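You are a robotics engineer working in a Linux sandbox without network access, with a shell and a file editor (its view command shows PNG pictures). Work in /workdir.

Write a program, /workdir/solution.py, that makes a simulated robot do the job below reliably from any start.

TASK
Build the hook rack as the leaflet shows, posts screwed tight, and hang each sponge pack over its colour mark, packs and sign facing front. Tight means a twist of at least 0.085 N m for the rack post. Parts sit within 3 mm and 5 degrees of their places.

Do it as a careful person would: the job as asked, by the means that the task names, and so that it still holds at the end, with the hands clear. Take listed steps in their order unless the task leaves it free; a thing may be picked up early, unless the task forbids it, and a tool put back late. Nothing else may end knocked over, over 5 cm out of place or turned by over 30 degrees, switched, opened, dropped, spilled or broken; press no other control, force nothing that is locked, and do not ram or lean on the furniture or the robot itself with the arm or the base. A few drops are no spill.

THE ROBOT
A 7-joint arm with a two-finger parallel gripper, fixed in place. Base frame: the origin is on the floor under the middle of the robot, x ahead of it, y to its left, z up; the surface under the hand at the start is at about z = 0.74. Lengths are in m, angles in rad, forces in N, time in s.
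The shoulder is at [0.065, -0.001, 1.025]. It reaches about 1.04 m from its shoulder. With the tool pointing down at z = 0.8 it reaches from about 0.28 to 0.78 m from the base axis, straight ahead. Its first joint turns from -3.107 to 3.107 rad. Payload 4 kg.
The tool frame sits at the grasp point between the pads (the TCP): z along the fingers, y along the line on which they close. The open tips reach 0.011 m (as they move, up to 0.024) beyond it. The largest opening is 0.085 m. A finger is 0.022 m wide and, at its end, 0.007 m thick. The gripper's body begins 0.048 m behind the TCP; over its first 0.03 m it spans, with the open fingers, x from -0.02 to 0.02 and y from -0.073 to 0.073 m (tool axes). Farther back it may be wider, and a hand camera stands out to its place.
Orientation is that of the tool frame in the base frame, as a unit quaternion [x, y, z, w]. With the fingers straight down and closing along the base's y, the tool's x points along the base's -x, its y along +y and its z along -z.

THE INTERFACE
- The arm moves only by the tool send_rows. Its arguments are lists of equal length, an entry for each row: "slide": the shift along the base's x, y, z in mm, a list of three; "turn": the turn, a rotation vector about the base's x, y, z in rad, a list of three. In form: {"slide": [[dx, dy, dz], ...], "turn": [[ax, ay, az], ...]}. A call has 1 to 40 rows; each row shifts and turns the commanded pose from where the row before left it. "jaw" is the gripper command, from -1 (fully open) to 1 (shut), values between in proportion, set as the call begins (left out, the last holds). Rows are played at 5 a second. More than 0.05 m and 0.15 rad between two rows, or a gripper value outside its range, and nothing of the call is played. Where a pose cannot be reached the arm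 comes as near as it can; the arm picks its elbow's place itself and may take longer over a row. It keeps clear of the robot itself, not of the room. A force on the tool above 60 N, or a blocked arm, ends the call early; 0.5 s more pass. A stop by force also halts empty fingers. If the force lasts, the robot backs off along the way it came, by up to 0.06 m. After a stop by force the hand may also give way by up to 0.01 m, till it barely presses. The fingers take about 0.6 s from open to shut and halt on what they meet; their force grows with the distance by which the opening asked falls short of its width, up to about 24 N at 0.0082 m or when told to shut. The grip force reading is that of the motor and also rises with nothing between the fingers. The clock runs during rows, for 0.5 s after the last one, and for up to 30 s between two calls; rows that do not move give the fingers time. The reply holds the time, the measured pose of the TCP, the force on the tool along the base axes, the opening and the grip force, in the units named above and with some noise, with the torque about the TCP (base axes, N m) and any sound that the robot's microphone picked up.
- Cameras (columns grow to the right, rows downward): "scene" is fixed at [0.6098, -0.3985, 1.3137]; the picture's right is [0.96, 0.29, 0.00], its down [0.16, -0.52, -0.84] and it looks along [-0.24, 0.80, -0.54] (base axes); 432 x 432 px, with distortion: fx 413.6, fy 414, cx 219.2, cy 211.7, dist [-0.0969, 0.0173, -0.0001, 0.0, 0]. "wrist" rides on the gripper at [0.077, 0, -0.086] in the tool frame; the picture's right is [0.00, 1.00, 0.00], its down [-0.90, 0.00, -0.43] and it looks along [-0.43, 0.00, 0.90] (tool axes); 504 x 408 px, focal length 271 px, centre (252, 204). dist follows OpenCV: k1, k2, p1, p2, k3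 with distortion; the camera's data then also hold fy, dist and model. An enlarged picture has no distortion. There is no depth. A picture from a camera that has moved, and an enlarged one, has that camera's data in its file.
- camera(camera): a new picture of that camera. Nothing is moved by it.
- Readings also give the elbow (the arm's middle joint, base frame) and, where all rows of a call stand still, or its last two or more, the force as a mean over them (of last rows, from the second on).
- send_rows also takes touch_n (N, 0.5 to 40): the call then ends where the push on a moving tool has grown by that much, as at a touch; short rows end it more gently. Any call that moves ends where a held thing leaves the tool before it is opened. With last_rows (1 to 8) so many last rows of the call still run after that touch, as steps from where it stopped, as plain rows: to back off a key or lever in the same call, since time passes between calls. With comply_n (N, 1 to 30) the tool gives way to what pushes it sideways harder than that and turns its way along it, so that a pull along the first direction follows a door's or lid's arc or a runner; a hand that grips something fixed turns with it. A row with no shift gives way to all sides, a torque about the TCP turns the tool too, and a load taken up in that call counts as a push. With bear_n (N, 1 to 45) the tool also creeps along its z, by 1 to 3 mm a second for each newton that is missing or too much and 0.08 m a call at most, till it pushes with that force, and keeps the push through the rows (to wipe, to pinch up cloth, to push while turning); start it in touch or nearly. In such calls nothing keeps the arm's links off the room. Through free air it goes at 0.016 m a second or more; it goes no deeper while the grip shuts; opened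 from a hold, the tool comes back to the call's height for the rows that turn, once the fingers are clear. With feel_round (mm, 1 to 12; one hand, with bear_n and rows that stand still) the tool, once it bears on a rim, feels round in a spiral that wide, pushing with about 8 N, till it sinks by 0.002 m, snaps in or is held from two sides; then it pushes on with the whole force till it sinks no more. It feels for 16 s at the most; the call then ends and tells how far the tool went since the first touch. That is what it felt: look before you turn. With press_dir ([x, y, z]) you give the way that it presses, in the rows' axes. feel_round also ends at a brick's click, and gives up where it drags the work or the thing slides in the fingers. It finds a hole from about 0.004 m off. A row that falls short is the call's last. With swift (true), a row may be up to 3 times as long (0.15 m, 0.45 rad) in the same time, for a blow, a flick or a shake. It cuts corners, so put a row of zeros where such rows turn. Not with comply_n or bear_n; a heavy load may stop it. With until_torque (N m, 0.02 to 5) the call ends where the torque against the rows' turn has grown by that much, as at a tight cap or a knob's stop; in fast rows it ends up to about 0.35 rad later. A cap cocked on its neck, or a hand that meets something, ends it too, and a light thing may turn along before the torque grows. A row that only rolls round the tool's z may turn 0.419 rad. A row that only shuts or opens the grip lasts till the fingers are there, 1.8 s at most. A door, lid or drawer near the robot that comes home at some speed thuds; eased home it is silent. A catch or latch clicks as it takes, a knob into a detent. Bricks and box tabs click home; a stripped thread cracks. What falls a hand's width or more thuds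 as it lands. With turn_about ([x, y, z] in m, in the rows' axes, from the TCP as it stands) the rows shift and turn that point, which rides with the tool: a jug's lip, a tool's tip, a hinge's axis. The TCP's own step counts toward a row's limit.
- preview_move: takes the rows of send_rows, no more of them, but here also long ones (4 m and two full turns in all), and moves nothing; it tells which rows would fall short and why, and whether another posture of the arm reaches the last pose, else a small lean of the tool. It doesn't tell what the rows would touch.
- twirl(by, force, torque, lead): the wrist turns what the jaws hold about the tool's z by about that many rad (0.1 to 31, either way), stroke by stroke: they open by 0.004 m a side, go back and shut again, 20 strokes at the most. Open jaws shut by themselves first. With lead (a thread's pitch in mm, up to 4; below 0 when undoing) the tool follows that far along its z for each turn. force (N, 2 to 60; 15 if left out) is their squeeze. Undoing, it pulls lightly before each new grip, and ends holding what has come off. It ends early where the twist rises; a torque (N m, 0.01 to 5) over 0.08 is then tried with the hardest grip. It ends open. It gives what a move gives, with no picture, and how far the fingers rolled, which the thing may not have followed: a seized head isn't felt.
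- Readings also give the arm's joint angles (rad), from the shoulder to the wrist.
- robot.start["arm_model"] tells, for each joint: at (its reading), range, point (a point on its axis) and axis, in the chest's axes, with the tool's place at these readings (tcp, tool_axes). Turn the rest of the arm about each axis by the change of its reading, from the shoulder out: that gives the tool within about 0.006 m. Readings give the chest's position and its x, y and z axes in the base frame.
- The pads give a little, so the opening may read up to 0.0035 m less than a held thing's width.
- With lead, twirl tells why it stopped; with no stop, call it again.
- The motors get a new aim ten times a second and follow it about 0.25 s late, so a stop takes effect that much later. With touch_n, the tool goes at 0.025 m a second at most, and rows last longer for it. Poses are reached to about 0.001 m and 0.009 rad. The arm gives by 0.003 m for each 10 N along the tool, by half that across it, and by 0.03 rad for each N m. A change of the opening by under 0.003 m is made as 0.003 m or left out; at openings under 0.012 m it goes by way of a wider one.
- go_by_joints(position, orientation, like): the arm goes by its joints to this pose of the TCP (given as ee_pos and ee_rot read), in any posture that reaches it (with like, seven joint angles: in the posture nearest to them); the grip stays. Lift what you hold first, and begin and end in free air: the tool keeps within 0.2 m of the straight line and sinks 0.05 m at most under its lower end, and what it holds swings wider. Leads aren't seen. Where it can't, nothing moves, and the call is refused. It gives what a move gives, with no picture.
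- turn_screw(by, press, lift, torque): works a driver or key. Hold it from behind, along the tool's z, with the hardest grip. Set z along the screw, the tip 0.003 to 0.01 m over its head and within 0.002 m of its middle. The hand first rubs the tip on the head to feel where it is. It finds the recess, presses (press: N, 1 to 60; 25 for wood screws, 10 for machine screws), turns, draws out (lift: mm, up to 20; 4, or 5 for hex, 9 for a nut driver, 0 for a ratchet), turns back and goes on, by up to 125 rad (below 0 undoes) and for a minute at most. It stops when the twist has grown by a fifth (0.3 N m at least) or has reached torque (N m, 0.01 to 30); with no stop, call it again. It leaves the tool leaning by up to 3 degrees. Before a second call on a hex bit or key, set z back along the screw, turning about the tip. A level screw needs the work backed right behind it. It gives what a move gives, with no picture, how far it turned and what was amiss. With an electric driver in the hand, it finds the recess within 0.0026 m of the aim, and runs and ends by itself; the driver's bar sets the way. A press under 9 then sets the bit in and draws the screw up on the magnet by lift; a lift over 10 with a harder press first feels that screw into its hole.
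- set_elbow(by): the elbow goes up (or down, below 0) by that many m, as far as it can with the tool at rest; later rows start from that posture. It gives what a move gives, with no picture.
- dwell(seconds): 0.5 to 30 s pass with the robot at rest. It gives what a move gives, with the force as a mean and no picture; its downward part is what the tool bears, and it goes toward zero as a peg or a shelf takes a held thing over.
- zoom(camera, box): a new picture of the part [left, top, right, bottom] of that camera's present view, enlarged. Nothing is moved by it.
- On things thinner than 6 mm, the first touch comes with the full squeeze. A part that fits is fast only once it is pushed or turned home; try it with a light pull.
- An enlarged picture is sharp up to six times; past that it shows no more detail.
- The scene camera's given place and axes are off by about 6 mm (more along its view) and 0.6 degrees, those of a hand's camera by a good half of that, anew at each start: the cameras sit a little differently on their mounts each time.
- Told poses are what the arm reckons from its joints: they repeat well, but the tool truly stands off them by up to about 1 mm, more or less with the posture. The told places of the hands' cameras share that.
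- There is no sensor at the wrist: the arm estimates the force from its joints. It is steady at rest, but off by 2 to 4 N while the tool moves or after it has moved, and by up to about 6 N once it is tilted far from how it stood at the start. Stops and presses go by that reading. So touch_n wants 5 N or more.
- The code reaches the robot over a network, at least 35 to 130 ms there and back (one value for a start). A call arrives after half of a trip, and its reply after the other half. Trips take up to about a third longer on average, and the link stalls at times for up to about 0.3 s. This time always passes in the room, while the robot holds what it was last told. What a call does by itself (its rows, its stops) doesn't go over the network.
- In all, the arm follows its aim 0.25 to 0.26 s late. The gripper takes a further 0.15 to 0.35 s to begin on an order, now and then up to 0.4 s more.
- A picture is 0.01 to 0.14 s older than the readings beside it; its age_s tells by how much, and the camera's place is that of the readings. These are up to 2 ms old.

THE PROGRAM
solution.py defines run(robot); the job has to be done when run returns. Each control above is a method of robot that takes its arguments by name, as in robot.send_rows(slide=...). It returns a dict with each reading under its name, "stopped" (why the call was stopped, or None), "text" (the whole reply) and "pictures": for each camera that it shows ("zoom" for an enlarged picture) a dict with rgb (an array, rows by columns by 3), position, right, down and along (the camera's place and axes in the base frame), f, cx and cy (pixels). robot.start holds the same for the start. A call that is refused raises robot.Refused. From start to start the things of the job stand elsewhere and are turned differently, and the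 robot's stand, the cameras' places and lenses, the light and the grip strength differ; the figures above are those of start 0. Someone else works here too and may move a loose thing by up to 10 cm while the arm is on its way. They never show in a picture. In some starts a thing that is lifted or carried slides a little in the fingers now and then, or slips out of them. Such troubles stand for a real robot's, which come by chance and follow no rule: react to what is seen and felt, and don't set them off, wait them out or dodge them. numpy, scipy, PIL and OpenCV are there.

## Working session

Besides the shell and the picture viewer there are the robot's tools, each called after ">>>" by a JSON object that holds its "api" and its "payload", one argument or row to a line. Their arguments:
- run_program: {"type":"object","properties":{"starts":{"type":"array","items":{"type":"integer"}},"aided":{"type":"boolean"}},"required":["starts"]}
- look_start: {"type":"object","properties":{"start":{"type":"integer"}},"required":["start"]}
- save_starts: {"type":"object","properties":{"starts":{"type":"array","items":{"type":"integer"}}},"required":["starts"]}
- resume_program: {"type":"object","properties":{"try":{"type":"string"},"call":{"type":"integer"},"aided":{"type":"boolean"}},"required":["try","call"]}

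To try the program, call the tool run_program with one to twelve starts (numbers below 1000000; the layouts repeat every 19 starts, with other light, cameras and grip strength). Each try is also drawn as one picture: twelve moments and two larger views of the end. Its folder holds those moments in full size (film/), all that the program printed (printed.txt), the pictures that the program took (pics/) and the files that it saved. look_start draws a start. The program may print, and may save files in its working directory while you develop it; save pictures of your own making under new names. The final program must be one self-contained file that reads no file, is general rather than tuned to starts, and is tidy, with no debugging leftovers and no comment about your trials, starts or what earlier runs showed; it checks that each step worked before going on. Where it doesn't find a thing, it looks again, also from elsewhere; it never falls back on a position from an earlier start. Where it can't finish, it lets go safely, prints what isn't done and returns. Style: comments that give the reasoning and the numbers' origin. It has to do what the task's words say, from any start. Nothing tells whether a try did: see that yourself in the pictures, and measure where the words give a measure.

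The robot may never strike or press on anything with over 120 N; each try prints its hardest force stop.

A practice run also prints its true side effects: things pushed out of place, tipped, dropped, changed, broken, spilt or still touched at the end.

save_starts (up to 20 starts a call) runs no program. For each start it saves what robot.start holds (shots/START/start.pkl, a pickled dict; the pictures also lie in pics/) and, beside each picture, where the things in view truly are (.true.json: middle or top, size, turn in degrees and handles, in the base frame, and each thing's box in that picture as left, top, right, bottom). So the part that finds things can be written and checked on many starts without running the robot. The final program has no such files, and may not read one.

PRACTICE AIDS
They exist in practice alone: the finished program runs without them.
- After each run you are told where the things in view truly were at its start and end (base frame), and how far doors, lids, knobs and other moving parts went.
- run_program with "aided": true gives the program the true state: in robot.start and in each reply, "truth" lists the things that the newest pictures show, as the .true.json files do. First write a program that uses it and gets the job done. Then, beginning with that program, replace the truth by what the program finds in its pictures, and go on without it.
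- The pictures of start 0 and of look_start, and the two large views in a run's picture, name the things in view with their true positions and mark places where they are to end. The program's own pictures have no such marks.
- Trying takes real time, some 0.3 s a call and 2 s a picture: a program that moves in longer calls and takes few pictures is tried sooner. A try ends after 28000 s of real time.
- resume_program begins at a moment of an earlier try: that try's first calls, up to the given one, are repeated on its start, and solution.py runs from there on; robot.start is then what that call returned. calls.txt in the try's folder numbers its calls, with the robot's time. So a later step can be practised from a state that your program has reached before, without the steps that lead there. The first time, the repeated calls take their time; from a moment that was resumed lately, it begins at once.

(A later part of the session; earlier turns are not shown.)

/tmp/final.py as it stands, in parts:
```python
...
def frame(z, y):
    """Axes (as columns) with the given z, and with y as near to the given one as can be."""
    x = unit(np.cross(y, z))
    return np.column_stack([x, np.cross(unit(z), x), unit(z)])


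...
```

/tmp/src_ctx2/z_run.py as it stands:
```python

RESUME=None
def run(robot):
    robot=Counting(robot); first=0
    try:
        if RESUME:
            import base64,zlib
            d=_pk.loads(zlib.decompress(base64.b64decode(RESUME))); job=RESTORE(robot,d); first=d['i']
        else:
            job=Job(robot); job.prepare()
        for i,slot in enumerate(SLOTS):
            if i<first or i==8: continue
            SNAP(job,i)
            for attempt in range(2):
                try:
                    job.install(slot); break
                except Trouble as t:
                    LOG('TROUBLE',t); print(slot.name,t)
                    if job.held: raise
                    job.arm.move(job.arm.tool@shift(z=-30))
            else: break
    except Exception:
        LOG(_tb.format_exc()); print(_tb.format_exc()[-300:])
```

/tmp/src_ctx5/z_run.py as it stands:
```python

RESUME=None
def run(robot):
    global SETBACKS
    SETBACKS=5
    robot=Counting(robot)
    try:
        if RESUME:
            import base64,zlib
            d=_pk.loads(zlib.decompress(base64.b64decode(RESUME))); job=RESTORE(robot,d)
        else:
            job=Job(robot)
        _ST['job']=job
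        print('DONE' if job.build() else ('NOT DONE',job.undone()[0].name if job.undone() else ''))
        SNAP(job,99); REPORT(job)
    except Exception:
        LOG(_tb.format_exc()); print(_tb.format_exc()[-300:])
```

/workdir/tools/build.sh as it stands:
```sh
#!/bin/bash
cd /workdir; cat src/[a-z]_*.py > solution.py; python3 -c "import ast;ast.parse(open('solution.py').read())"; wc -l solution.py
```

```bash
cd /workdir && sleep 100; cat /tmp/p1.txt | tail -4; bash tools/build.sh; cat tools/brief.sh; cat src/z_run.py
```

```text
10 po30>0   16s
12 po30>0 po10>95 po55>0   46s
14 po30>0 po30>0   24s
16 po10>96 po56>0   43s
2463 solution.py
#!/bin/bash
# brief.sh RUN : troubles, injections and the worst checks of each start
for d in /workdir/runs/$1_*; do echo "== $(basename $d)"; grep -E "TROUBLE|INJECT|DIP|flipped|missed|Error|TRUE" $d/log.txt | sed "/TRUE/!s/^\(.\{100\}\).*/\1/"
grep CHECK $d/log.txt | sed 's/.*CHECK //' | awk '{n=$1; if($2!~/^\[/) n=substr($1,1,1) $2; printf "%s %s/%s ", n, $(NF-2), $(NF-1)} END{print ""}'; done

RESUME=None
DRILL=None
def run(robot):
    global SETBACKS
    SETBACKS=5
    robot=Counting(robot)
    try:
        if RESUME:
            import base64,zlib
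            d=_pk.loads(zlib.decompress(base64.b64decode(RESUME))); job=RESTORE(robot,d)
        else:
            job=Job(robot)
        _ST['job']=job
        ok=job.build()
        for k in range(DRILL[1] if DRILL else 0):
            if not ok: break
            LOG('DRILL',k); _ST['drops']=0
            thing=job.scene.fitted.pop(DRILL[0]); job.scene.loose.append(thing)
            try: job.park(thing)
            except Trouble as t: LOG('TROUBLE',t); job.setbacks+=1
            ok=job.build()
        if not ok: job.give_up()
        print('DONE' if ok else ('NOT DONE',job.undone()[0].name if job.undone() else ''))
        SNAP(job,99); REPORT(job)
    except Exception:
        LOG(_tb.format_exc()); print(_tb.format_exc()[-300:])
```

>>> {"api": "run_program", "payload": {
  "starts": [104,105,110,111,112,113],
  "aided": true
}}

```text
start 104: the program ran to its end; ended at 967 s after 431 calls; force stops 0; side effects: none; picture: runs/038_start104/film.png
truly, at the start (base frame, m): hook rack base middle [0.448, 0.327, 0.751], turned -41.0 degrees; notched bar middle [0.431, 0.11, 0.749], turned 136.0 degrees; saddle hook middle [0.569, 0.155, 0.771], turned -44.0 degrees; saddle hook middle [0.601, 0.124, 0.771], turned -44.0 degrees; saddle hook middle [0.633, 0.093, 0.771], turned -44.0 degrees; pink sponge pack middle [0.289, 0.448, 0.785], turned -49.0 degrees; orange sponge pack middle [0.327, 0.579, 0.785], turned -48.0 degrees; purple sponge pack middle [0.268, 0.244, 0.785], turned -58.0 degrees; hook rack sign middle [0.411, 0.217, 0.766], turned -44.0 degrees; rack post middle [0.619, 0.225, 0.818], turned 131.0 degrees; rack post middle [0.738, 0.211, 0.818], turned 121.0 degrees; hook holder middle [0.616, 0.139, 0.76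], turned -44.0 degrees; wrapped soap middle [0.626, -0.074, 0.765], turned -45.0 degrees; lip balm middle [0.679, -0.021, 0.773], turned -45.0 degrees; face cream jar middle [0.73, 0.03, 0.762], turned -45.0 degrees; roll-on perfume middle [0.778, 0.078, 0.78], turned -45.0 degrees
truly, at the end (base frame, m): hook rack base middle [0.448, 0.327, 0.751], turned -41.0 degrees; notched bar middle [0.471, 0.353, 0.881], turned 139.0 degrees; saddle hook middle [0.505, 0.285, 0.877], turned -41.0 degrees; saddle hook middle [0.399, 0.378, 0.877], turned -41.0 degrees; saddle hook middle [0.452, 0.331, 0.877], turned -41.0 degrees; pink sponge pack middle [0.396, 0.374, 0.838], turned -41.0 degrees; orange sponge pack middle [0.449, 0.328, 0.838], turned -41.0 degrees; purple sponge pack middle [0.501, 0.281, 0.838], turned -41.0 degrees; hook rack sign middle [0.471, 0.354, 0.916], turned -41.0 degrees; rack post middle [0.377, 0.436, 0.831], turned 151.0 degrees; rack post middle [0.565, 0.271, 0.831], turned -110.0 degrees; hook rack leaflet middle [0.622, 0.47, 0.873], turned -36.0 degrees; hook holder middle [0.616, 0.139, 0.76], turned -44.0 degrees; address label middle [0.214, 0.653, 0.815], turned -45.0 degrees
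truly, parts that move: brown carton back top flap turns from 90 (shut) to 0 (open) degrees: 0 at the start, 0 to 0 on the way, 0 at the end; brown carton right top flap turns from 90 (shut) to 0 (open) degrees: -0 at the start, -0 to -0 on the way, -0 at the end; brown carton back bottom flap turns from 90 (shut) to 0 (open) degrees: 0 at the start, 0 to 0 on the way, 0 at the end; brown carton right bottom flap turns from 90 (shut) to 0 (open) degrees: -0 at the start, -0 to -0 on the way, -0 at the end; brown carton right wall turns from 90 (shut) to 0 (open) degrees: 2 at the start, 2 to 2 on the way, 2 at the end; brown carton back wall turns from 90 (shut) to 0 (open) degrees: 178 at the start, 178 to 178 on the way, 178 at the end
DONE

start 105: the program ran to its end; ended at 1036 s after 450 calls; force stops 0; side effects: none; picture: runs/038_start105/film.png
truly, at the start (base frame, m): hook rack base middle [0.528, 0.302, 0.751], turned 117.0 degrees; notched bar middle [0.494, 0.037, 0.749], turned 128.0 degrees; saddle hook middle [0.604, 0.07, 0.771], turned -40.0 degrees; saddle hook middle [0.639, 0.041, 0.771], turned -40.0 degrees; saddle hook middle [0.674, 0.012, 0.771], turned -40.0 degrees; pink sponge pack middle [0.347, 0.425, 0.785], turned -8.0 degrees; orange sponge pack middle [0.431, 0.494, 0.785], turned -53.0 degrees; purple sponge pack middle [0.209, 0.303, 0.785], turned -11.0 degrees; hook rack sign middle [0.45, 0.202, 0.766], turned -45.0 degrees; rack post middle [0.7, 0.167, 0.818], turned 107.0 degrees; rack post middle [0.761, 0.221, 0.818], turned 112.0 degrees; hook holder middle [0.653, 0.058, 0.76], turned -40.0 degrees; wrapped soap middle [0.696, -0.145, 0.765], turned -45.0 degrees; lip balm middle [0.75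, -0.092, 0.773], turned -45.0 degrees; face cream jar middle [0.8, -0.041, 0.762], turned -45.0 degrees
truly, at the end (base frame, m): hook rack base middle [0.529, 0.303, 0.751], turned 117.0 degrees; notched bar middle [0.498, 0.287, 0.881], turned -63.0 degrees; saddle hook middle [0.493, 0.362, 0.877], turned 117.0 degrees; saddle hook middle [0.556, 0.238, 0.877], turned 117.0 degrees; saddle hook middle [0.524, 0.299, 0.877], turned 117.0 degrees; pink sponge pack middle [0.56, 0.24, 0.838], turned 116.0 degrees; orange sponge pack middle [0.528, 0.301, 0.838], turned 117.0 degrees; purple sponge pack middle [0.497, 0.364, 0.838], turned 116.0 degrees; hook rack sign middle [0.498, 0.287, 0.916], turned 117.0 degrees; rack post middle [0.554, 0.175, 0.831], turned 112.0 degrees; rack post middle [0.441, 0.398, 0.831], turned 25.0 degrees; hook holder middle [0.653, 0.058, 0.76], turned -39.0 degrees; hook rack leaflet middle [0.749, 0.452, 0.873], turned -50.0 degrees; address label middle [0.285, 0.582, 0.815], turned -45.0 degrees; label feeder middle [0.33, 0.626, 0.777], turned -45.0 degrees
truly, parts that move: brown carton right top flap turns from 90 (shut) to 0 (open) degrees: -0 at the start, -0 to -0 on the way, -0 at the end; brown carton right bottom flap turns from 90 (shut) to 0 (open) degrees: -0 at the start, -0 to -0 on the way, -0 at the end; brown carton right wall turns from 90 (shut) to 0 (open) degrees: 2 at the start, 2 to 2 on the way, 2 at the end; brown carton back bottom flap turns from 90 (shut) to 0 (open) degrees: 0 at the start, 0 to 0 on the way, 0 at the end
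DONE

start 110: the program ran to its end; ended at 990 s after 426 calls; force stops 0; side effects: none; picture: runs/038_start110/film.png
truly, at the start (base frame, m): hook rack base middle [0.513, 0.345, 0.751], turned -39.0 degrees; notched bar middle [0.371, 0.213, 0.749], turned -37.0 degrees; saddle hook middle [0.538, 0.082, 0.771], turned -58.0 degrees; saddle hook middle [0.562, 0.043, 0.771], turned -58.0 degrees; saddle hook middle [0.585, 0.005, 0.771], turned -58.0 degrees; pink sponge pack middle [0.33, 0.461, 0.785], turned -64.0 degrees; orange sponge pack middle [0.372, 0.556, 0.785], turned 102.0 degrees; purple sponge pack middle [0.25, 0.363, 0.785], turned -53.0 degrees; hook rack sign middle [0.418, 0.283, 0.766], turned -43.0 degrees; rack post middle [0.733, 0.289, 0.818], turned 113.0 degrees; rack post middle [0.708, 0.126, 0.818], turned 158.0 degrees; hook holder middle [0.58, 0.055, 0.76], turned -58.0 degrees
truly, at the end (base frame, m): hook rack base middle [0.513, 0.345, 0.751], turned -39.0 degrees; notched bar middle [0.534, 0.372, 0.881], turned -39.0 degrees; saddle hook middle [0.517, 0.349, 0.877], turned -39.0 degrees; saddle hook middle [0.462, 0.393, 0.877], turned -39.0 degrees; saddle hook middle [0.571, 0.306, 0.877], turned -39.0 degrees; pink sponge pack middle [0.459, 0.39, 0.838], turned -39.0 degrees; orange sponge pack middle [0.514, 0.346, 0.838], turned -39.0 degrees; purple sponge pack middle [0.569, 0.302, 0.838], turned -37.0 degrees; hook rack sign middle [0.535, 0.372, 0.916], turned -39.0 degrees; rack post middle [0.633, 0.294, 0.831], turned 100.0 degrees; rack post middle [0.437, 0.45, 0.831], turned -155.0 degrees; hook holder middle [0.581, 0.055, 0.76], turned -59.0 degrees; hook rack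 leaflet middle [0.657, 0.609, 0.873], turned -49.0 degrees; address label middle [0.285, 0.653, 0.815], turned -45.0 degrees
truly, parts that move: brown carton back bottom flap turns from 90 (shut) to 0 (open) degrees: 0 at the start, 0 to 0 on the way, 0 at the end; brown carton right bottom flap turns from 90 (shut) to 0 (open) degrees: -0 at the start, -0 to -0 on the way, -0 at the end; brown carton right wall turns from 90 (shut) to 0 (open) degrees: 2 at the start, 2 to 2 on the way, 2 at the end; brown carton back wall turns from 90 (shut) to 0 (open) degrees: 178 at the start, 178 to 178 on the way, 178 at the end
DONE

start 111: the program ran to its end; ended at 1109 s after 478 calls; force stops 0; side effects: none; picture: runs/038_start111/film.png
truly, at the start (base frame, m): hook rack base middle [0.507, 0.474, 0.751], turned 159.0 degrees; notched bar middle [0.404, 0.304, 0.749], turned 131.0 degrees; saddle hook middle [0.554, 0.207, 0.771], turned -46.0 degrees; saddle hook middle [0.585, 0.174, 0.771], turned -46.0 degrees; saddle hook middle [0.616, 0.142, 0.771], turned -46.0 degrees; pink sponge pack middle [0.329, 0.574, 0.785], turned 18.0 degrees; orange sponge pack middle [0.352, 0.653, 0.785], turned -20.0 degrees; purple sponge pack middle [0.19, 0.494, 0.785], turned -41.0 degrees; hook rack sign middle [0.403, 0.378, 0.766], turned -44.0 degrees; rack post middle [0.629, 0.284, 0.818], turned 158.0 degrees; rack post middle [0.713, 0.303, 0.75], turned 98.0 degrees; hook holder middle [0.6, 0.189, 0.76], turned -46.0 degrees; hook rack leaflet middle [0.698, 0.623, 0.873], turned -46.0 degrees
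truly, at the end (base frame, m): hook rack base middle [0.508, 0.474, 0.751], turned 159.0 degrees; notched bar middle [0.495, 0.442, 0.881], turned 159.0 degrees; saddle hook middle [0.441, 0.494, 0.877], turned 159.0 degrees; saddle hook middle [0.571, 0.444, 0.877], turned 159.0 degrees; saddle hook middle [0.506, 0.469, 0.877], turned 159.0 degrees; pink sponge pack middle [0.572, 0.448, 0.838], turned 158.0 degrees; orange sponge pack middle [0.508, 0.473, 0.838], turned 159.0 degrees; purple sponge pack middle [0.443, 0.499, 0.838], turned 159.0 degrees; hook rack sign middle [0.495, 0.442, 0.916], turned 159.0 degrees; rack post middle [0.611, 0.396, 0.831], turned 179.0 degrees; rack post middle [0.378, 0.487, 0.831], turned 168.0 degrees; hook holder middle [0.601, 0.19, 0.76], turned -46.0 degrees
truly, parts that move: brown carton back top flap turns from 90 (shut) to 0 (open) degrees: 0 at the start, 0 to 0 on the way, 0 at the end; brown carton back wall turns from 90 (shut) to 0 (open) degrees: 178 at the start, 178 to 178 on the way, 178 at the end; brown carton back bottom flap turns from 90 (shut) to 0 (open) degrees: 0 at the start, 0 to 0 on the way, 0 at the end; brown carton right top flap turns from 90 (shut) to 0 (open) degrees: -0 at the start, -0 to -0 on the way, -0 at the end; brown carton right wall turns from 90 (shut) to 0 (open) degrees: 2 at the start, 2 to 2 on the way, 2 at the end; brown carton right bottom flap turns from 90 (shut) to 0 (open) degrees: -0 at the start, -0 to -0 on the way, -0 at the end
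DONE

start 112: the program ran to its end; ended at 1415 s after 628 calls; force stops 0; side effects: none; picture: runs/038_start112/film.png
truly, at the start (base frame, m): hook rack base middle [0.494, 0.395, 0.751], turned -35.0 degrees; notched bar middle [0.331, 0.287, 0.749], turned -44.0 degrees; saddle hook middle [0.492, 0.178, 0.746], turned -135.0 degrees; saddle hook middle [0.558, 0.117, 0.771], turned -54.0 degrees; saddle hook middle [0.584, 0.08, 0.771], turned -54.0 degrees; pink sponge pack middle [0.297, 0.489, 0.785], turned -37.0 degrees; orange sponge pack middle [0.333, 0.54, 0.785], turned -65.0 degrees; purple sponge pack middle [0.184, 0.398, 0.785], turned -48.0 degrees; hook rack sign middle [0.405, 0.3, 0.766], turned -45.0 degrees; rack post middle [0.699, 0.293, 0.818], turned 105.0 degrees; rack post middle [0.677, 0.225, 0.75], turned 171.0 degrees; face powder box middle [0.074, 0.555, 0.752], turned -45.0 degrees; address label middle [0.25, 0.688, 0.815], turned -45.0 degrees; mascara box middle [0.141, 0.636, 0.751], turned -45.0 degrees; label feeder middle [0.294, 0.733, 0.777], turned -45.0 degrees
truly, at the end (base frame, m): hook rack base middle [0.493, 0.395, 0.751], turned -35.0 degrees; notched bar middle [0.513, 0.423, 0.881], turned 145.0 degrees; saddle hook middle [0.554, 0.359, 0.877], turned -35.0 degrees; saddle hook middle [0.497, 0.399, 0.877], turned -35.0 degrees; saddle hook middle [0.439, 0.44, 0.877], turned -35.0 degrees; pink sponge pack middle [0.436, 0.436, 0.838], turned -36.0 degrees; orange sponge pack middle [0.494, 0.395, 0.838], turned -35.0 degrees; purple sponge pack middle [0.551, 0.355, 0.838], turned -35.0 degrees; hook rack sign middle [0.513, 0.424, 0.916], turned -35.0 degrees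; rack post middle [0.411, 0.496, 0.831], turned 56.0 degrees; rack post middle [0.616, 0.352, 0.831], turned -11.0 degrees; hook holder middle [0.575, 0.129, 0.76], turned -54.0 degrees; hook rack leaflet middle [0.696, 0.571, 0.873], turned -29.0 degrees; address label middle [0.25, 0.688, 0.815], turned -45.0 degrees
truly, parts that move: brown carton right wall turns from 90 (shut) to 0 (open) degrees: 2 at the start, 2 to 2 on the way, 2 at the end; brown carton right top flap turns from 90 (shut) to 0 (open) degrees: -0 at the start, -0 to -0 on the way, -0 at the end; brown carton back bottom flap turns from 90 (shut) to 0 (open) degrees: 0 at the start, 0 to 0 on the way, 0 at the end; brown carton right bottom flap turns from 90 (shut) to 0 (open) degrees: -0 at the start, -0 to -0 on the way, -0 at the end
Setback: the arm stopped: stopped in row 16: the held thing left the tool; the commanded pose is now the measured one
Setback: the arm stopped: stopped in row 13: the held thing left the tool; the commanded pose is now the measured one
DONE

start 113: the program ran to its end; ended at 997 s after 429 calls; force stops 0; side effects: none; picture: runs/038_start113/film.png
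truly, at the start (base frame, m): hook rack base middle [0.504, 0.406, 0.751], turned -47.0 degrees; notched bar middle [0.334, 0.268, 0.749], turned -54.0 degrees; saddle hook middle [0.537, 0.143, 0.755], turned -17.0 degrees; saddle hook middle [0.589, 0.135, 0.771], turned -32.0 degrees; saddle hook middle [0.627, 0.111, 0.771], turned -32.0 degrees; pink sponge pack middle [0.29, 0.498, 0.785], turned 174.0 degrees; orange sponge pack middle [0.391, 0.592, 0.785], turned -73.0 degrees; purple sponge pack middle [0.192, 0.4, 0.785], turned -24.0 degrees; hook rack sign middle [0.448, 0.31, 0.766], turned -51.0 degrees; rack post middle [0.642, 0.273, 0.818], turned 143.0 degrees; rack post middle [0.771, 0.28, 0.818], turned 110.0 degrees; face powder box middle [0.074, 0.555, 0.752], turned -45.0 degrees; address label middle [0.25, 0.688, 0.815], turned -45.0 degrees; mascara box middle [0.141, 0.636, 0.751], turned -45.0 degrees; label feeder middle [0.294, 0.733, 0.777], turned -45.0 degrees; brown carton right bottom flap middle [-0.012, 0.674, 0.744], turned to -0.0 degrees (shut 90.0, open 0.0)
truly, at the end (base frame, m): hook rack base middle [0.504, 0.406, 0.751], turned -47.0 degrees; notched bar middle [0.529, 0.43, 0.881], turned 133.0 degrees; saddle hook middle [0.555, 0.359, 0.877], turned -47.0 degrees; saddle hook middle [0.508, 0.41, 0.877], turned -47.0 degrees; saddle hook middle [0.46, 0.461, 0.877], turned -47.0 degrees; pink sponge pack middle [0.457, 0.458, 0.838], turned -47.0 degrees; orange sponge pack middle [0.505, 0.407, 0.838], turned -46.0 degrees; purple sponge pack middle [0.552, 0.355, 0.838], turned -47.0 degrees; hook rack sign middle [0.529, 0.43, 0.916], turned -47.0 degrees; rack post middle [0.615, 0.339, 0.831], turned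 157.0 degrees; rack post middle [0.444, 0.522, 0.831], turned 129.0 degrees; hook holder middle [0.6, 0.152, 0.76], turned -33.0 degrees; hook rack leaflet middle [0.696, 0.599, 0.873], turned -43.0 degrees; address label middle [0.25, 0.688, 0.815], turned -45.0 degrees
truly, parts that move: brown carton right bottom flap turns from 90 (shut) to 0 (open) degrees: -0 at the start, -0 to -0 on the way, -0 at the end; brown carton back top flap turns from 90 (shut) to 0 (open) degrees: 0 at the start, 0 to 0 on the way, 0 at the end; brown carton right top flap turns from 90 (shut) to 0 (open) degrees: -0 at the start, -0 to -0 on the way, -0 at the end; brown carton back wall turns from 90 (shut) to 0 (open) degrees: 178 at the start, 178 to 178 on the way, 178 at the end; brown carton back bottom flap turns from 90 (shut) to 0 (open) degrees: 0 at the start, 0 to 0 on the way, 0 at the end; brown carton right wall turns from 90 (shut) to 0 (open) degrees: 2 at the start, 2 to 2 on the way, 2 at the end
DONE
```

```bash
cd /workdir; bash tools/brief.sh 038; python3 tools/final.py /tmp/final.py; wc /tmp/final.py
```

```text
== 038_start104
[429] DIP 3.55
[431] TRUE bar[0,35,141]y-180t0 hook[71,6,137]y0t4 hook[-70,6,137]y0t4 hook[0,6,137]y0t4 pack[-70,1,98]y0t0 pack[0,1,98]y0t0 pack[70,0,98]y0t0 sign[0,35,176]y0t0 post[-125,36,91]y-168t0 post[125,34,91]y-69t0
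lpost 0.7/0.61 rpost 1.3/0.59 bar 0.8/0.65 lhook 0.9/0.74 mhook 0.9/0.75 rhook 0.8/0.75 lpack 1.0/0.7 mpack 0.6/0.72 rpack 0.7/0.68 sign 1.7/0.78 lhook 0.9/0.52 mhook 1.0/0.59 rhook 1.0/0.51 lpack 0.9/0.59 mpack 1.0/0.63 rpack 1.1/0.62 sign 1.0/0.76 
== 038_start105
[448] DIP 3.46
[450] TRUE bar[0,35,141]y-180t0 hook[69,5,137]y0t4 hook[-70,5,137]y0t4 hook[-1,6,137]y0t4 pack[-70,1,98]y-1t2 pack[-1,2,98]y0t1 pack[69,1,98]y-1t1 sign[0,35,176]y0t0 post[-125,36,91]y-5t0 post[125,35,91]y-92t0
lpost 1.6/0.6 rpost 1.9/0.6 bar 0.3/0.7 lhook 0.6/0.68 mhook 1.0/0.66 rhook 0.6/0.64 lpack 0.7/0.69 mpack 1.1/0.65 rpack 1.1/0.66 sign 0.9/0.78 lhook 0.9/0.44 mhook 1.2/0.47 rhook 0.9/0.44 lpack 0.7/0.62 mpack 1.2/0.61 rpack 0.7/0.59 sign 0.3/0.75 
== 038_start110
[424] DIP 3.57
[426] TRUE bar[-1,34,141]y0t0 hook[1,6,137]y0t4 hook[-70,5,137]y0t4 hook[70,6,137]y0t4 pack[-70,1,98]y0t1 pack[0,1,98]y0t0 pack[71,2,98]y2t0 sign[0,35,176]y0t0 post[125,36,91]y139t0 post[-125,34,91]y-116t0
lpost 0.5/0.49 rpost 0.9/0.51 bar 0.6/0.59 lhook 1.0/0.71 mhook 0.9/0.72 rhook 0.9/0.69 lpack 1.1/0.59 mpack 0.4/0.59 rpack 0.9/0.6 sign 1.8/0.72 lhook 1.4/0.47 mhook 1.3/0.51 rhook 1.4/0.49 lpack 0.6/0.55 mpack 0.6/0.58 rpack 0.3/0.53 sign 0.8/0.76 
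== 038_start111
[476] DIP 3.32
[478] TRUE bar[1,35,141]y0t0 hook[70,5,137]y0t4 hook[-70,5,137]y0t4 hook[0,5,137]y0t4 pack[-69,1,98]y-1t0 pack[0,1,98]y0t0 pack[70,0,98]y0t0 sign[1,35,176]y0t0 post[-124,36,91]y20t0 post[126,34,91]y9t0
lpost 1.2/0.59 rpost 0.9/0.61 bar 0.5/0.73 lhook 0.6/0.74 mhook 0.9/0.73 rhook 0.7/0.71 lpack 0.6/0.68 mpack 0.8/0.65 rpack 0.5/0.66 sign 0.6/0.8 lhook 0.9/0.5 mhook 0.8/0.5 rhook 0.9/0.48 lpack 0.7/0.62 mpack 0.7/0.65 rpack 0.7/0.62 sign 0.7/0.83 
== 038_start112
[145] TROUBLE the arm stopped: stopped in row 16: the held thing left the tool; the commanded pose i
[452] TROUBLE the arm stopped: stopped in row 13: the held thing left the tool; the commanded pose i
[626] DIP 2.85
[628] TRUE bar[0,34,141]y-180t0 hook[71,5,137]y0t4 hook[1,6,137]y0t4 hook[-70,6,137]y0t4 pack[-70,1,98]y-1t0 pack[1,1,98]y0t0 pack[70,1,98]y0t0 sign[0,35,176]y0t0 post[-125,36,91]y91t0 post[125,35,91]y24t0
lpost 1.1/0.67 rpost 0.6/0.67 bar 0.4/0.73 lhook 1.0/0.73 mhook 0.8/0.73 rhook 1.2/0.72 lpack 0.6/0.73 mpack 0.5/0.75 rpack 0.7/0.76 sign 1.5/0.85 lhook 0.9/0.57 mhook 0.9/0.56 rhook 0.8/0.55 lpack 0.9/0.67 mpack 0.9/0.69 rpack 1.0/0.67 sign 1.1/0.77 
== 038_start113
[427] DIP 3.13
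[429] TRUE bar[-1,35,141]y-180t0 hook[69,5,137]y0t4 hook[0,6,137]y0t4 hook[-70,5,137]y0t4 pack[-70,1,98]y0t0 pack[0,1,98]y1t0 pack[70,0,98]y0t0 sign[-1,35,176]y0t0 post[125,35,91]y-156t0 post[-126,35,91]y176t0
lpost 1.0/0.62 rpost 1.1/0.63 bar 0.2/0.73 lhook 0.8/0.73 mhook 0.6/0.75 rhook 0.6/0.74 lpack 0.9/0.73 mpack 1.7/0.69 rpack 1.4/0.7 sign 1.8/0.83 lhook 1.1/0.62 mhook 1.1/0.61 rhook 1.1/0.61 lpack 0.6/0.67 mpack 0.7/0.69 rpack 0.4/0.68 sign 0.5/0.79 
LEFT 370 def open(self):
UNUSED local explain bare
UNDEFINED build trouble
2330 lines
  2330  16618 127181 /tmp/final.py
```

View /workdir/runs/038_start112/film.png

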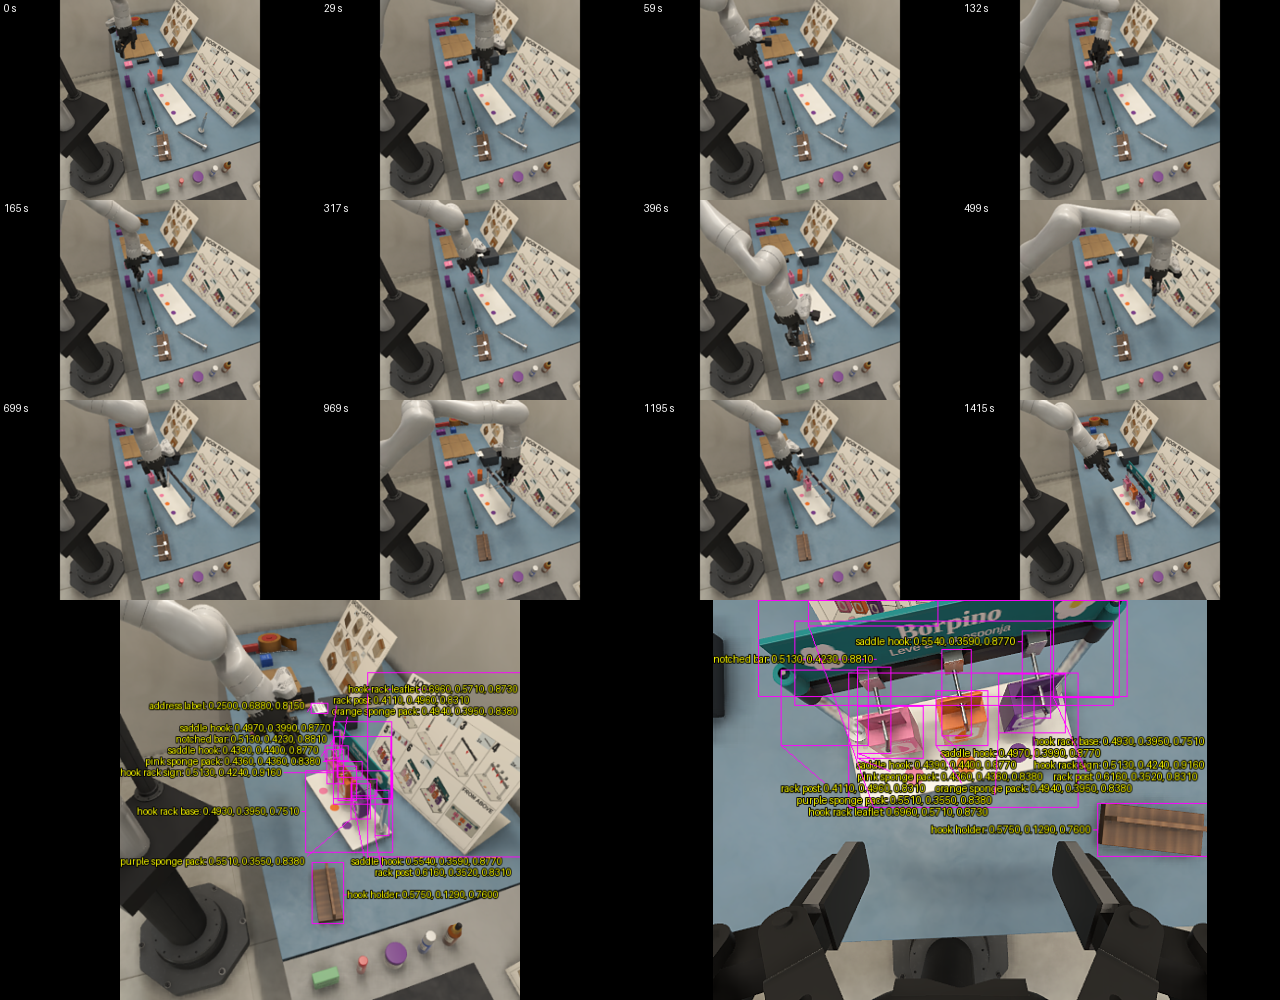

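```bash
cd /workdir && python3 tools/final.py && cp solution.py /workdir/tools/final_v2.py && cat > tools/judge.py <<'E'
"""judge.py : reads a pasted 'truly, at the end' line from stdin and prints the parts in the base's frame."""
import re,sys,numpy as np
for line in sys.stdin:
    T=re.findall(r'([a-z\- ]+) middle \[([^\]]+)\], turned (-?[\d.]+)',line)
    if not T: continue
    T=[(n.strip(),1000*np.array(eval(p)),float(y)) for n,p,y in T]
    b=[t for t in T if t[0].endswith('base')][0]; a=np.radians(b[2]); R=np.array([[np.cos(a),np.sin(a),0],[-np.sin(a),np.cos(a),0],[0,0,1]])
    print(*[f"{n.split()[-1]}{(R@(p-b[1])+[0,0,11]).round().astype(int).tolist()}y{(y-b[2]+180)%360-180:.0f}".replace(' ','') for n,p,y in T if n.split()[-1] in('post','bar','hook','pack','sign')])
E
ls runs/038_start112 | grep -v pkl
```

```text
LEFT 370 def open(self):
UNUSED local explain bare
UNDEFINED build trouble
2330 lines
calls.txt
film
film.png
log.txt
pics
printed.txt
solution.py
```

>>> {"api": "run_program", "payload": {
  "starts": [114,115,116,117,118,119]
}}

```text
start 114: the program ran to its end; ended at 966 s after 428 calls; force stops 0; side effects: none; picture: runs/039_start114/film.png
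truly, at the start (base frame, m): hook rack base middle [0.454, 0.356, 0.751], turned -54.0 degrees; notched bar middle [0.325, 0.207, 0.749], turned -48.0 degrees; saddle hook middle [0.518, 0.135, 0.771], turned -49.0 degrees; saddle hook middle [0.547, 0.101, 0.771], turned -49.0 degrees; saddle hook middle [0.576, 0.067, 0.771], turned -49.0 degrees; pink sponge pack middle [0.285, 0.487, 0.785], turned -48.0 degrees; orange sponge pack middle [0.426, 0.595, 0.785], turned -80.0 degrees; purple sponge pack middle [0.184, 0.34, 0.785], turned -29.0 degrees; hook rack sign middle [0.375, 0.274, 0.766], turned -41.0 degrees; rack post middle [0.63, 0.217, 0.75], turned -93.0 degrees; rack post middle [0.666, 0.153, 0.818], turned 148.0 degrees; hook holder middle [0.563, 0.115, 0.76], turned -49.0 degrees; hook rack leaflet middle [0.674, 0.47, 0.873], turned -50.0 degrees; lip balm middle [0.679, -0.021, 0.773], turned -45.0 degrees; roll-on perfume middle [0.778, 0.078, 0.78], turned -45.0 degrees; face cream jar middle [0.73, 0.03, 0.762], turned -45.0 degrees
truly, at the end (base frame, m): hook rack base middle [0.454, 0.356, 0.751], turned -54.0 degrees; notched bar middle [0.482, 0.376, 0.881], turned 126.0 degrees; saddle hook middle [0.5, 0.303, 0.877], turned -54.0 degrees; saddle hook middle [0.417, 0.415, 0.877], turned -54.0 degrees; saddle hook middle [0.459, 0.359, 0.877], turned -54.0 degrees; pink sponge pack middle [0.414, 0.413, 0.838], turned -55.0 degrees; orange sponge pack middle [0.454, 0.356, 0.838], turned -54.0 degrees; purple sponge pack middle [0.496, 0.3, 0.838], turned -55.0 degrees; hook rack sign middle [0.482, 0.376, 0.916], turned -54.0 degrees; rack post middle [0.556, 0.276, 0.831], turned -77.0 degrees; rack post middle [0.409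, 0.477, 0.831], turned -172.0 degrees; address label middle [0.214, 0.653, 0.815], turned -45.0 degrees; mascara box middle [0.106, 0.601, 0.751], turned -45.0 degrees; label feeder middle [0.259, 0.697, 0.777], turned -45.0 degrees; face powder box middle [0.039, 0.52, 0.752], turned -45.0 degrees; hook rack leaflet middle [0.674, 0.47, 0.873], turned -50.0 degrees
truly, parts that move: brown carton back top flap turns from 90 (shut) to 0 (open) degrees: 0 at the start, 0 to 0 on the way, 0 at the end; brown carton right top flap turns from 90 (shut) to 0 (open) degrees: -0 at the start, -0 to -0 on the way, -0 at the end; brown carton back bottom flap turns from 90 (shut) to 0 (open) degrees: 0 at the start, 0 to 0 on the way, 0 at the end; brown carton right bottom flap turns from 90 (shut) to 0 (open) degrees: -0 at the start, -0 to -0 on the way, -0 at the end; brown carton right wall turns from 90 (shut) to 0 (open) degrees: 2 at the start, 2 to 2 on the way, 2 at the end; brown carton back wall turns from 90 (shut) to 0 (open) degrees: 178 at the start, 178 to 178 on the way, 178 at the end
The rack is built, and every part was seen in its place.

start 115: the program ran to its end; ended at 1071 s after 454 calls; force stops 0; side effects: none; picture: runs/039_start115/film.png
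truly, at the start (base frame, m): hook rack base middle [0.542, 0.308, 0.751], turned 126.0 degrees; notched bar middle [0.367, 0.169, 0.749], turned -37.0 degrees; saddle hook middle [0.567, 0.018, 0.771], turned -22.0 degrees; saddle hook middle [0.608, 0.001, 0.771], turned -22.0 degrees; saddle hook middle [0.65, -0.016, 0.771], turned -22.0 degrees; pink sponge pack middle [0.309, 0.378, 0.785], turned -41.0 degrees; orange sponge pack middle [0.326, 0.466, 0.785], turned -81.0 degrees; purple sponge pack middle [0.236, 0.346, 0.785], turned -4.0 degrees; hook rack sign middle [0.431, 0.227, 0.766], turned -50.0 degrees; rack post middle [0.72, 0.2, 0.818], turned 125.0 degrees; rack post middle [0.773, 0.133, 0.75], turned 39.0 degrees; hook holder middle [0.616, 0.021, 0.76], turned -22.0 degrees; wrapped soap middle [0.696, -0.145, 0.765], turned -45.0 degrees; lip balm middle [0.75, -0.092, 0.773], turned -45.0 degrees; face cream jar middle [0.8, -0.041, 0.762], turned -45.0 degrees
truly, at the end (base frame, m): hook rack base middle [0.542, 0.308, 0.751], turned 126.0 degrees; notched bar middle [0.514, 0.288, 0.881], turned -54.0 degrees; saddle hook middle [0.579, 0.249, 0.877], turned 126.0 degrees; saddle hook middle [0.497, 0.361, 0.877], turned 126.0 degrees; saddle hook middle [0.537, 0.306, 0.877], turned 126.0 degrees; pink sponge pack middle [0.582, 0.252, 0.838], turned 126.0 degrees; orange sponge pack middle [0.541, 0.308, 0.838], turned 125.0 degrees; purple sponge pack middle [0.501, 0.364, 0.838], turned 127.0 degrees; hook rack sign middle [0.514, 0.288, 0.916], turned 126.0 degrees; rack post middle [0.588, 0.187, 0.831], turned 136.0 degrees; rack post middle [0.44, 0.389, 0.831], turned -62.0 degrees; address label middle [0.285, 0.582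, 0.815], turned -45.0 degrees; label feeder middle [0.33, 0.626, 0.777], turned -45.0 degrees; mascara box middle [0.177, 0.53, 0.751], turned -45.0 degrees; face powder box middle [0.11, 0.449, 0.752], turned -45.0 degrees; hook rack leaflet middle [0.72, 0.488, 0.873], turned -60.0 degrees
truly, parts that move: brown carton right top flap turns from 90 (shut) to 0 (open) degrees: -0 at the start, -0 to -0 on the way, -0 at the end; brown carton back bottom flap turns from 90 (shut) to 0 (open) degrees: 0 at the start, 0 to 0 on the way, 0 at the end; brown carton right wall turns from 90 (shut) to 0 (open) degrees: 2 at the start, 2 to 2 on the way, 2 at the end; brown carton right bottom flap turns from 90 (shut) to 0 (open) degrees: -0 at the start, -0 to -0 on the way, -0 at the end; brown carton back wall turns from 90 (shut) to 0 (open) degrees: 178 at the start, 178 to 178 on the way, 178 at the end
Setback: there is no clear way for the hand
Setback: there is no clear way for the hand
The rack is built, and every part was seen in its place.

start 116: the program ran to its end; ended at 930 s after 423 calls; force stops 0; side effects: none; picture: runs/039_start116/film.png
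truly, at the start (base frame, m): hook rack base middle [0.539, 0.392, 0.751], turned -46.0 degrees; notched bar middle [0.413, 0.293, 0.749], turned 137.0 degrees; saddle hook middle [0.561, 0.106, 0.771], turned -56.0 degrees; saddle hook middle [0.586, 0.068, 0.771], turned -56.0 degrees; saddle hook middle [0.611, 0.031, 0.771], turned -56.0 degrees; pink sponge pack middle [0.324, 0.472, 0.785], turned -37.0 degrees; orange sponge pack middle [0.397, 0.577, 0.785], turned -42.0 degrees; purple sponge pack middle [0.303, 0.551, 0.785], turned -36.0 degrees; hook rack sign middle [0.505, 0.277, 0.766], turned -43.0 degrees; rack post middle [0.671, 0.259, 0.818], turned 110.0 degrees; rack post middle [0.746, 0.222, 0.818], turned 114.0 degrees; face powder box middle [0.145, 0.555, 0.752], turned -45.0 degrees; mascara box middle [0.212, 0.636, 0.751], turned -45.0 degrees; address label middle [0.32, 0.688, 0.815], turned -45.0 degrees; label feeder middle [0.365, 0.733, 0.777], turned -45.0 degrees
truly, at the end (base frame, m): hook rack base middle [0.539, 0.391, 0.751], turned -46.0 degrees; notched bar middle [0.563, 0.415, 0.881], turned -46.0 degrees; saddle hook middle [0.591, 0.345, 0.877], turned -46.0 degrees; saddle hook middle [0.494, 0.446, 0.877], turned -46.0 degrees; saddle hook middle [0.542, 0.395, 0.877], turned -46.0 degrees; pink sponge pack middle [0.491, 0.443, 0.838], turned -46.0 degrees; orange sponge pack middle [0.539, 0.392, 0.838], turned -47.0 degrees; purple sponge pack middle [0.588, 0.342, 0.838], turned -46.0 degrees; hook rack sign middle [0.563, 0.416, 0.916], turned -46.0 degrees; rack post middle [0.65, 0.326, 0.831], turned 122.0 degrees; rack post middle [0.477, 0.506, 0.831], turned 152.0 degrees; address label middle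 [0.32, 0.688, 0.815], turned -45.0 degrees; face powder box middle [0.145, 0.555, 0.752], turned -45.0 degrees; mascara box middle [0.212, 0.636, 0.751], turned -45.0 degrees; label feeder middle [0.365, 0.733, 0.777], turned -45.0 degrees; hook rack leaflet middle [0.718, 0.552, 0.873], turned -54.0 degrees
truly, parts that move: brown carton back top flap turns from 90 (shut) to 0 (open) degrees: 0 at the start, 0 to 0 on the way, 0 at the end; brown carton back wall turns from 90 (shut) to 0 (open) degrees: 178 at the start, 178 to 178 on the way, 178 at the end; brown carton right top flap turns from 90 (shut) to 0 (open) degrees: -0 at the start, -0 to -0 on the way, -0 at the end; brown carton right bottom flap turns from 90 (shut) to 0 (open) degrees: -0 at the start, -0 to -0 on the way, -0 at the end; brown carton back bottom flap turns from 90 (shut) to 0 (open) degrees: 0 at the start, 0 to 0 on the way, 0 at the end; brown carton right wall turns from 90 (shut) to 0 (open) degrees: 2 at the start, 2 to 2 on the way, 2 at the end
The rack is built, and every part was seen in its place.

start 117: the program ran to its end; ended at 958 s after 414 calls; force stops 0; side effects: none; picture: runs/039_start117/film.png
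truly, at the start (base frame, m): hook rack base middle [0.455, 0.364, 0.751], turned -48.0 degrees; notched bar middle [0.318, 0.21, 0.749], turned -36.0 degrees; saddle hook middle [0.46, 0.072, 0.771], turned -53.0 degrees; saddle hook middle [0.487, 0.037, 0.771], turned -53.0 degrees; saddle hook middle [0.523, -0.012, 0.761], turned 7.0 degrees; pink sponge pack middle [0.2, 0.439, 0.785], turned -20.0 degrees; orange sponge pack middle [0.239, 0.5, 0.785], turned -76.0 degrees; purple sponge pack middle [0.171, 0.368, 0.785], turned 155.0 degrees; hook rack sign middle [0.372, 0.295, 0.766], turned -40.0 degrees; rack post middle [0.584, 0.18, 0.818], turned 130.0 degrees; rack post middle [0.674, 0.171, 0.818], turned 110.0 degrees; hook holder middle [0.504, 0.05, 0.76], turned -53.0 degrees; wrapped soap middle [0.626, -0.074, 0.765], turned -45.0 degrees; lip balm middle [0.679, -0.021, 0.773], turned -45.0 degrees; face cream jar middle [0.73, 0.03, 0.762], turned -45.0 degrees; roll-on perfume middle [0.778, 0.078, 0.78], turned -45.0 degrees
truly, at the end (base frame, m): hook rack base middle [0.456, 0.364, 0.751], turned -48.0 degrees; notched bar middle [0.481, 0.387, 0.881], turned 132.0 degrees; saddle hook middle [0.46, 0.367, 0.877], turned -48.0 degrees; saddle hook middle [0.413, 0.419, 0.877], turned -48.0 degrees; saddle hook middle [0.506, 0.316, 0.877], turned -48.0 degrees; pink sponge pack middle [0.409, 0.416, 0.838], turned -48.0 degrees; orange sponge pack middle [0.457, 0.364, 0.838], turned -47.0 degrees; purple sponge pack middle [0.502, 0.312, 0.838], turned -47.0 degrees; hook rack sign middle [0.481, 0.387, 0.916], turned -48.0 degrees; rack post middle [0.398, 0.48, 0.831], turned 173.0 degrees; rack post middle [0.565, 0.295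, 0.831], turned 132.0 degrees; address label middle [0.214, 0.653, 0.815], turned -45.0 degrees; mascara box middle [0.106, 0.601, 0.751], turned -45.0 degrees; label feeder middle [0.259, 0.697, 0.777], turned -45.0 degrees; face powder box middle [0.039, 0.52, 0.752], turned -45.0 degrees; hook rack leaflet middle [0.652, 0.481, 0.873], turned -55.0 degrees
truly, parts that move: brown carton back top flap turns from 90 (shut) to 0 (open) degrees: 0 at the start, 0 to 0 on the way, 0 at the end; brown carton right top flap turns from 90 (shut) to 0 (open) degrees: -0 at the start, -0 to -0 on the way, -0 at the end; brown carton back bottom flap turns from 90 (shut) to 0 (open) degrees: 0 at the start, 0 to 0 on the way, 0 at the end; brown carton right bottom flap turns from 90 (shut) to 0 (open) degrees: -0 at the start, -0 to -0 on the way, -0 at the end; brown carton back wall turns from 90 (shut) to 0 (open) degrees: 178 at the start, 178 to 178 on the way, 178 at the end; brown carton right wall turns from 90 (shut) to 0 (open) degrees: 2 at the start, 2 to 2 on the way, 2 at the end
The rack is built, and every part was seen in its place.

start 118: the program ran to its end; ended at 33 s after 49 calls; force stops 0; side effects: none; picture: runs/039_start118/film.png
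truly, at the start (base frame, m): hook rack base middle [0.438, 0.414, 0.751], turned -62.0 degrees; notched bar middle [0.326, 0.189, 0.749], turned 144.0 degrees; saddle hook middle [0.495, 0.164, 0.771], turned -27.0 degrees; saddle hook middle [0.535, 0.144, 0.771], turned -27.0 degrees; saddle hook middle [0.575, 0.123, 0.771], turned -27.0 degrees; pink sponge pack middle [0.205, 0.46, 0.785], turned -62.0 degrees; orange sponge pack middle [0.319, 0.592, 0.785], turned -52.0 degrees; purple sponge pack middle [0.147, 0.418, 0.785], turned -38.0 degrees; hook rack sign middle [0.359, 0.295, 0.766], turned -47.0 degrees; rack post middle [0.652, 0.315, 0.818], turned 141.0 degrees; rack post middle [0.601, 0.236, 0.818], turned 148.0 degrees; face powder box middle [0.004, 0.555, 0.752], turned -45.0 degrees; address label middle [0.179, 0.688, 0.815], turned -45.0 degrees; mascara box middle [0.071, 0.636, 0.751], turned -45.0 degrees; label feeder middle [0.223, 0.733, 0.777], turned -45.0 degrees; brown carton right bottom flap middle [-0.083, 0.674, 0.744], turned to -0.0 degrees (shut 90.0, open 0.0)
truly, at the end (base frame, m): hook rack base middle [0.438, 0.414, 0.751], turned -62.0 degrees; notched bar middle [0.326, 0.189, 0.749], turned 144.0 degrees; saddle hook middle [0.495, 0.164, 0.771], turned -27.0 degrees; saddle hook middle [0.535, 0.144, 0.771], turned -27.0 degrees; saddle hook middle [0.575, 0.123, 0.771], turned -27.0 degrees; pink sponge pack middle [0.205, 0.46, 0.785], turned -62.0 degrees; orange sponge pack middle [0.319, 0.592, 0.785], turned -52.0 degrees; purple sponge pack middle [0.147, 0.418, 0.785], turned -38.0 degrees; hook rack sign middle [0.359, 0.295, 0.766], turned -47.0 degrees; rack post middle [0.652, 0.315, 0.818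], turned 141.0 degrees; rack post middle [0.601, 0.236, 0.818], turned 148.0 degrees; address label middle [0.179, 0.688, 0.815], turned -45.0 degrees; mascara box middle [0.071, 0.636, 0.751], turned -45.0 degrees; label feeder middle [0.223, 0.733, 0.777], turned -45.0 degrees; face powder box middle [0.004, 0.555, 0.752], turned -45.0 degrees; brown carton right wall middle [-0.028, 0.728, 0.744], turned to 2.0 degrees (shut 90.0, open 0.0)
truly, parts that move: brown carton right bottom flap turns from 90 (shut) to 0 (open) degrees: -0 at the start, -0 to -0 on the way, -0 at the end; brown carton right wall turns from 90 (shut) to 0 (open) degrees: 2 at the start, 2 to 2 on the way, 2 at the end
Setback: the arm can't find back to its plain posture
Setback: the arm can't find back to its plain posture
Setback: the arm can't find back to its plain posture
Setback: the arm can't find back to its plain posture
Setback: the arm can't find back to its plain posture
Setback: the arm can't find back to its plain posture
Setback: the arm can't find back to its plain posture
Setback: the arm can't find back to its plain posture
Not done: left post, right post, bar, left hook, middle hook, right hook, left pack, middle pack, right pack, sign

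start 119: the program ran to its end; ended at 959 s after 425 calls; force stops 0; side effects: none; picture: runs/039_start119/film.png
truly, at the start (base frame, m): hook rack base middle [0.465, 0.463, 0.751], turned -55.0 degrees; notched bar middle [0.494, 0.606, 0.749], turned -48.0 degrees; saddle hook middle [0.538, 0.224, 0.771], turned -19.0 degrees; saddle hook middle [0.581, 0.21, 0.771], turned -19.0 degrees; saddle hook middle [0.623, 0.196, 0.771], turned -19.0 degrees; pink sponge pack middle [0.25, 0.587, 0.785], turned -64.0 degrees; orange sponge pack middle [0.342, 0.674, 0.785], turned 152.0 degrees; purple sponge pack middle [0.176, 0.486, 0.785], turned -164.0 degrees; hook rack sign middle [0.388, 0.355, 0.766], turned -40.0 degrees; rack post middle [0.688, 0.347, 0.818], turned 100.0 degrees; rack post middle [0.69, 0.267, 0.818], turned 155.0 degrees; face powder box middle [0.074, 0.626, 0.752], turned -45.0 degrees; mascara box middle [0.141, 0.707, 0.751], turned -45.0 degrees; address label middle [0.25, 0.759, 0.815], turned -45.0 degrees
truly, at the end (base frame, m): hook rack base middle [0.465, 0.463, 0.751], turned -55.0 degrees; notched bar middle [0.493, 0.483, 0.881], turned -55.0 degrees; saddle hook middle [0.469, 0.466, 0.877], turned -55.0 degrees; saddle hook middle [0.509, 0.409, 0.877], turned -55.0 degrees; saddle hook middle [0.43, 0.524, 0.877], turned -55.0 degrees; pink sponge pack middle [0.426, 0.522, 0.838], turned -55.0 degrees; orange sponge pack middle [0.464, 0.463, 0.838], turned -55.0 degrees; purple sponge pack middle [0.504, 0.405, 0.838], turned -56.0 degrees; hook rack sign middle [0.494, 0.483, 0.916], turned -56.0 degrees; rack post middle [0.423, 0.586, 0.831], turned 145.0 degrees; rack post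 middle [0.565, 0.38, 0.831], turned 175.0 degrees; address label middle [0.25, 0.759, 0.815], turned -45.0 degrees; face powder box middle [0.074, 0.626, 0.752], turned -45.0 degrees; mascara box middle [0.141, 0.707, 0.751], turned -45.0 degrees; label feeder middle [0.294, 0.803, 0.777], turned -45.0 degrees; hook holder middle [0.588, 0.23, 0.76], turned -18.0 degrees
truly, parts that move: brown carton back top flap turns from 90 (shut) to 0 (open) degrees: 0 at the start, 0 to 0 on the way, 0 at the end; brown carton back bottom flap turns from 90 (shut) to 0 (open) degrees: 0 at the start, 0 to 0 on the way, 0 at the end; brown carton right wall turns from 90 (shut) to 0 (open) degrees: 2 at the start, 2 to 2 on the way, 2 at the end; brown carton right top flap turns from 90 (shut) to 0 (open) degrees: -0 at the start, -0 to -0 on the way, -0 at the end; brown carton right bottom flap turns from 90 (shut) to 0 (open) degrees: -0 at the start, -0 to -0 on the way, -0 at the end
The rack is built, and every part was seen in its place.
```

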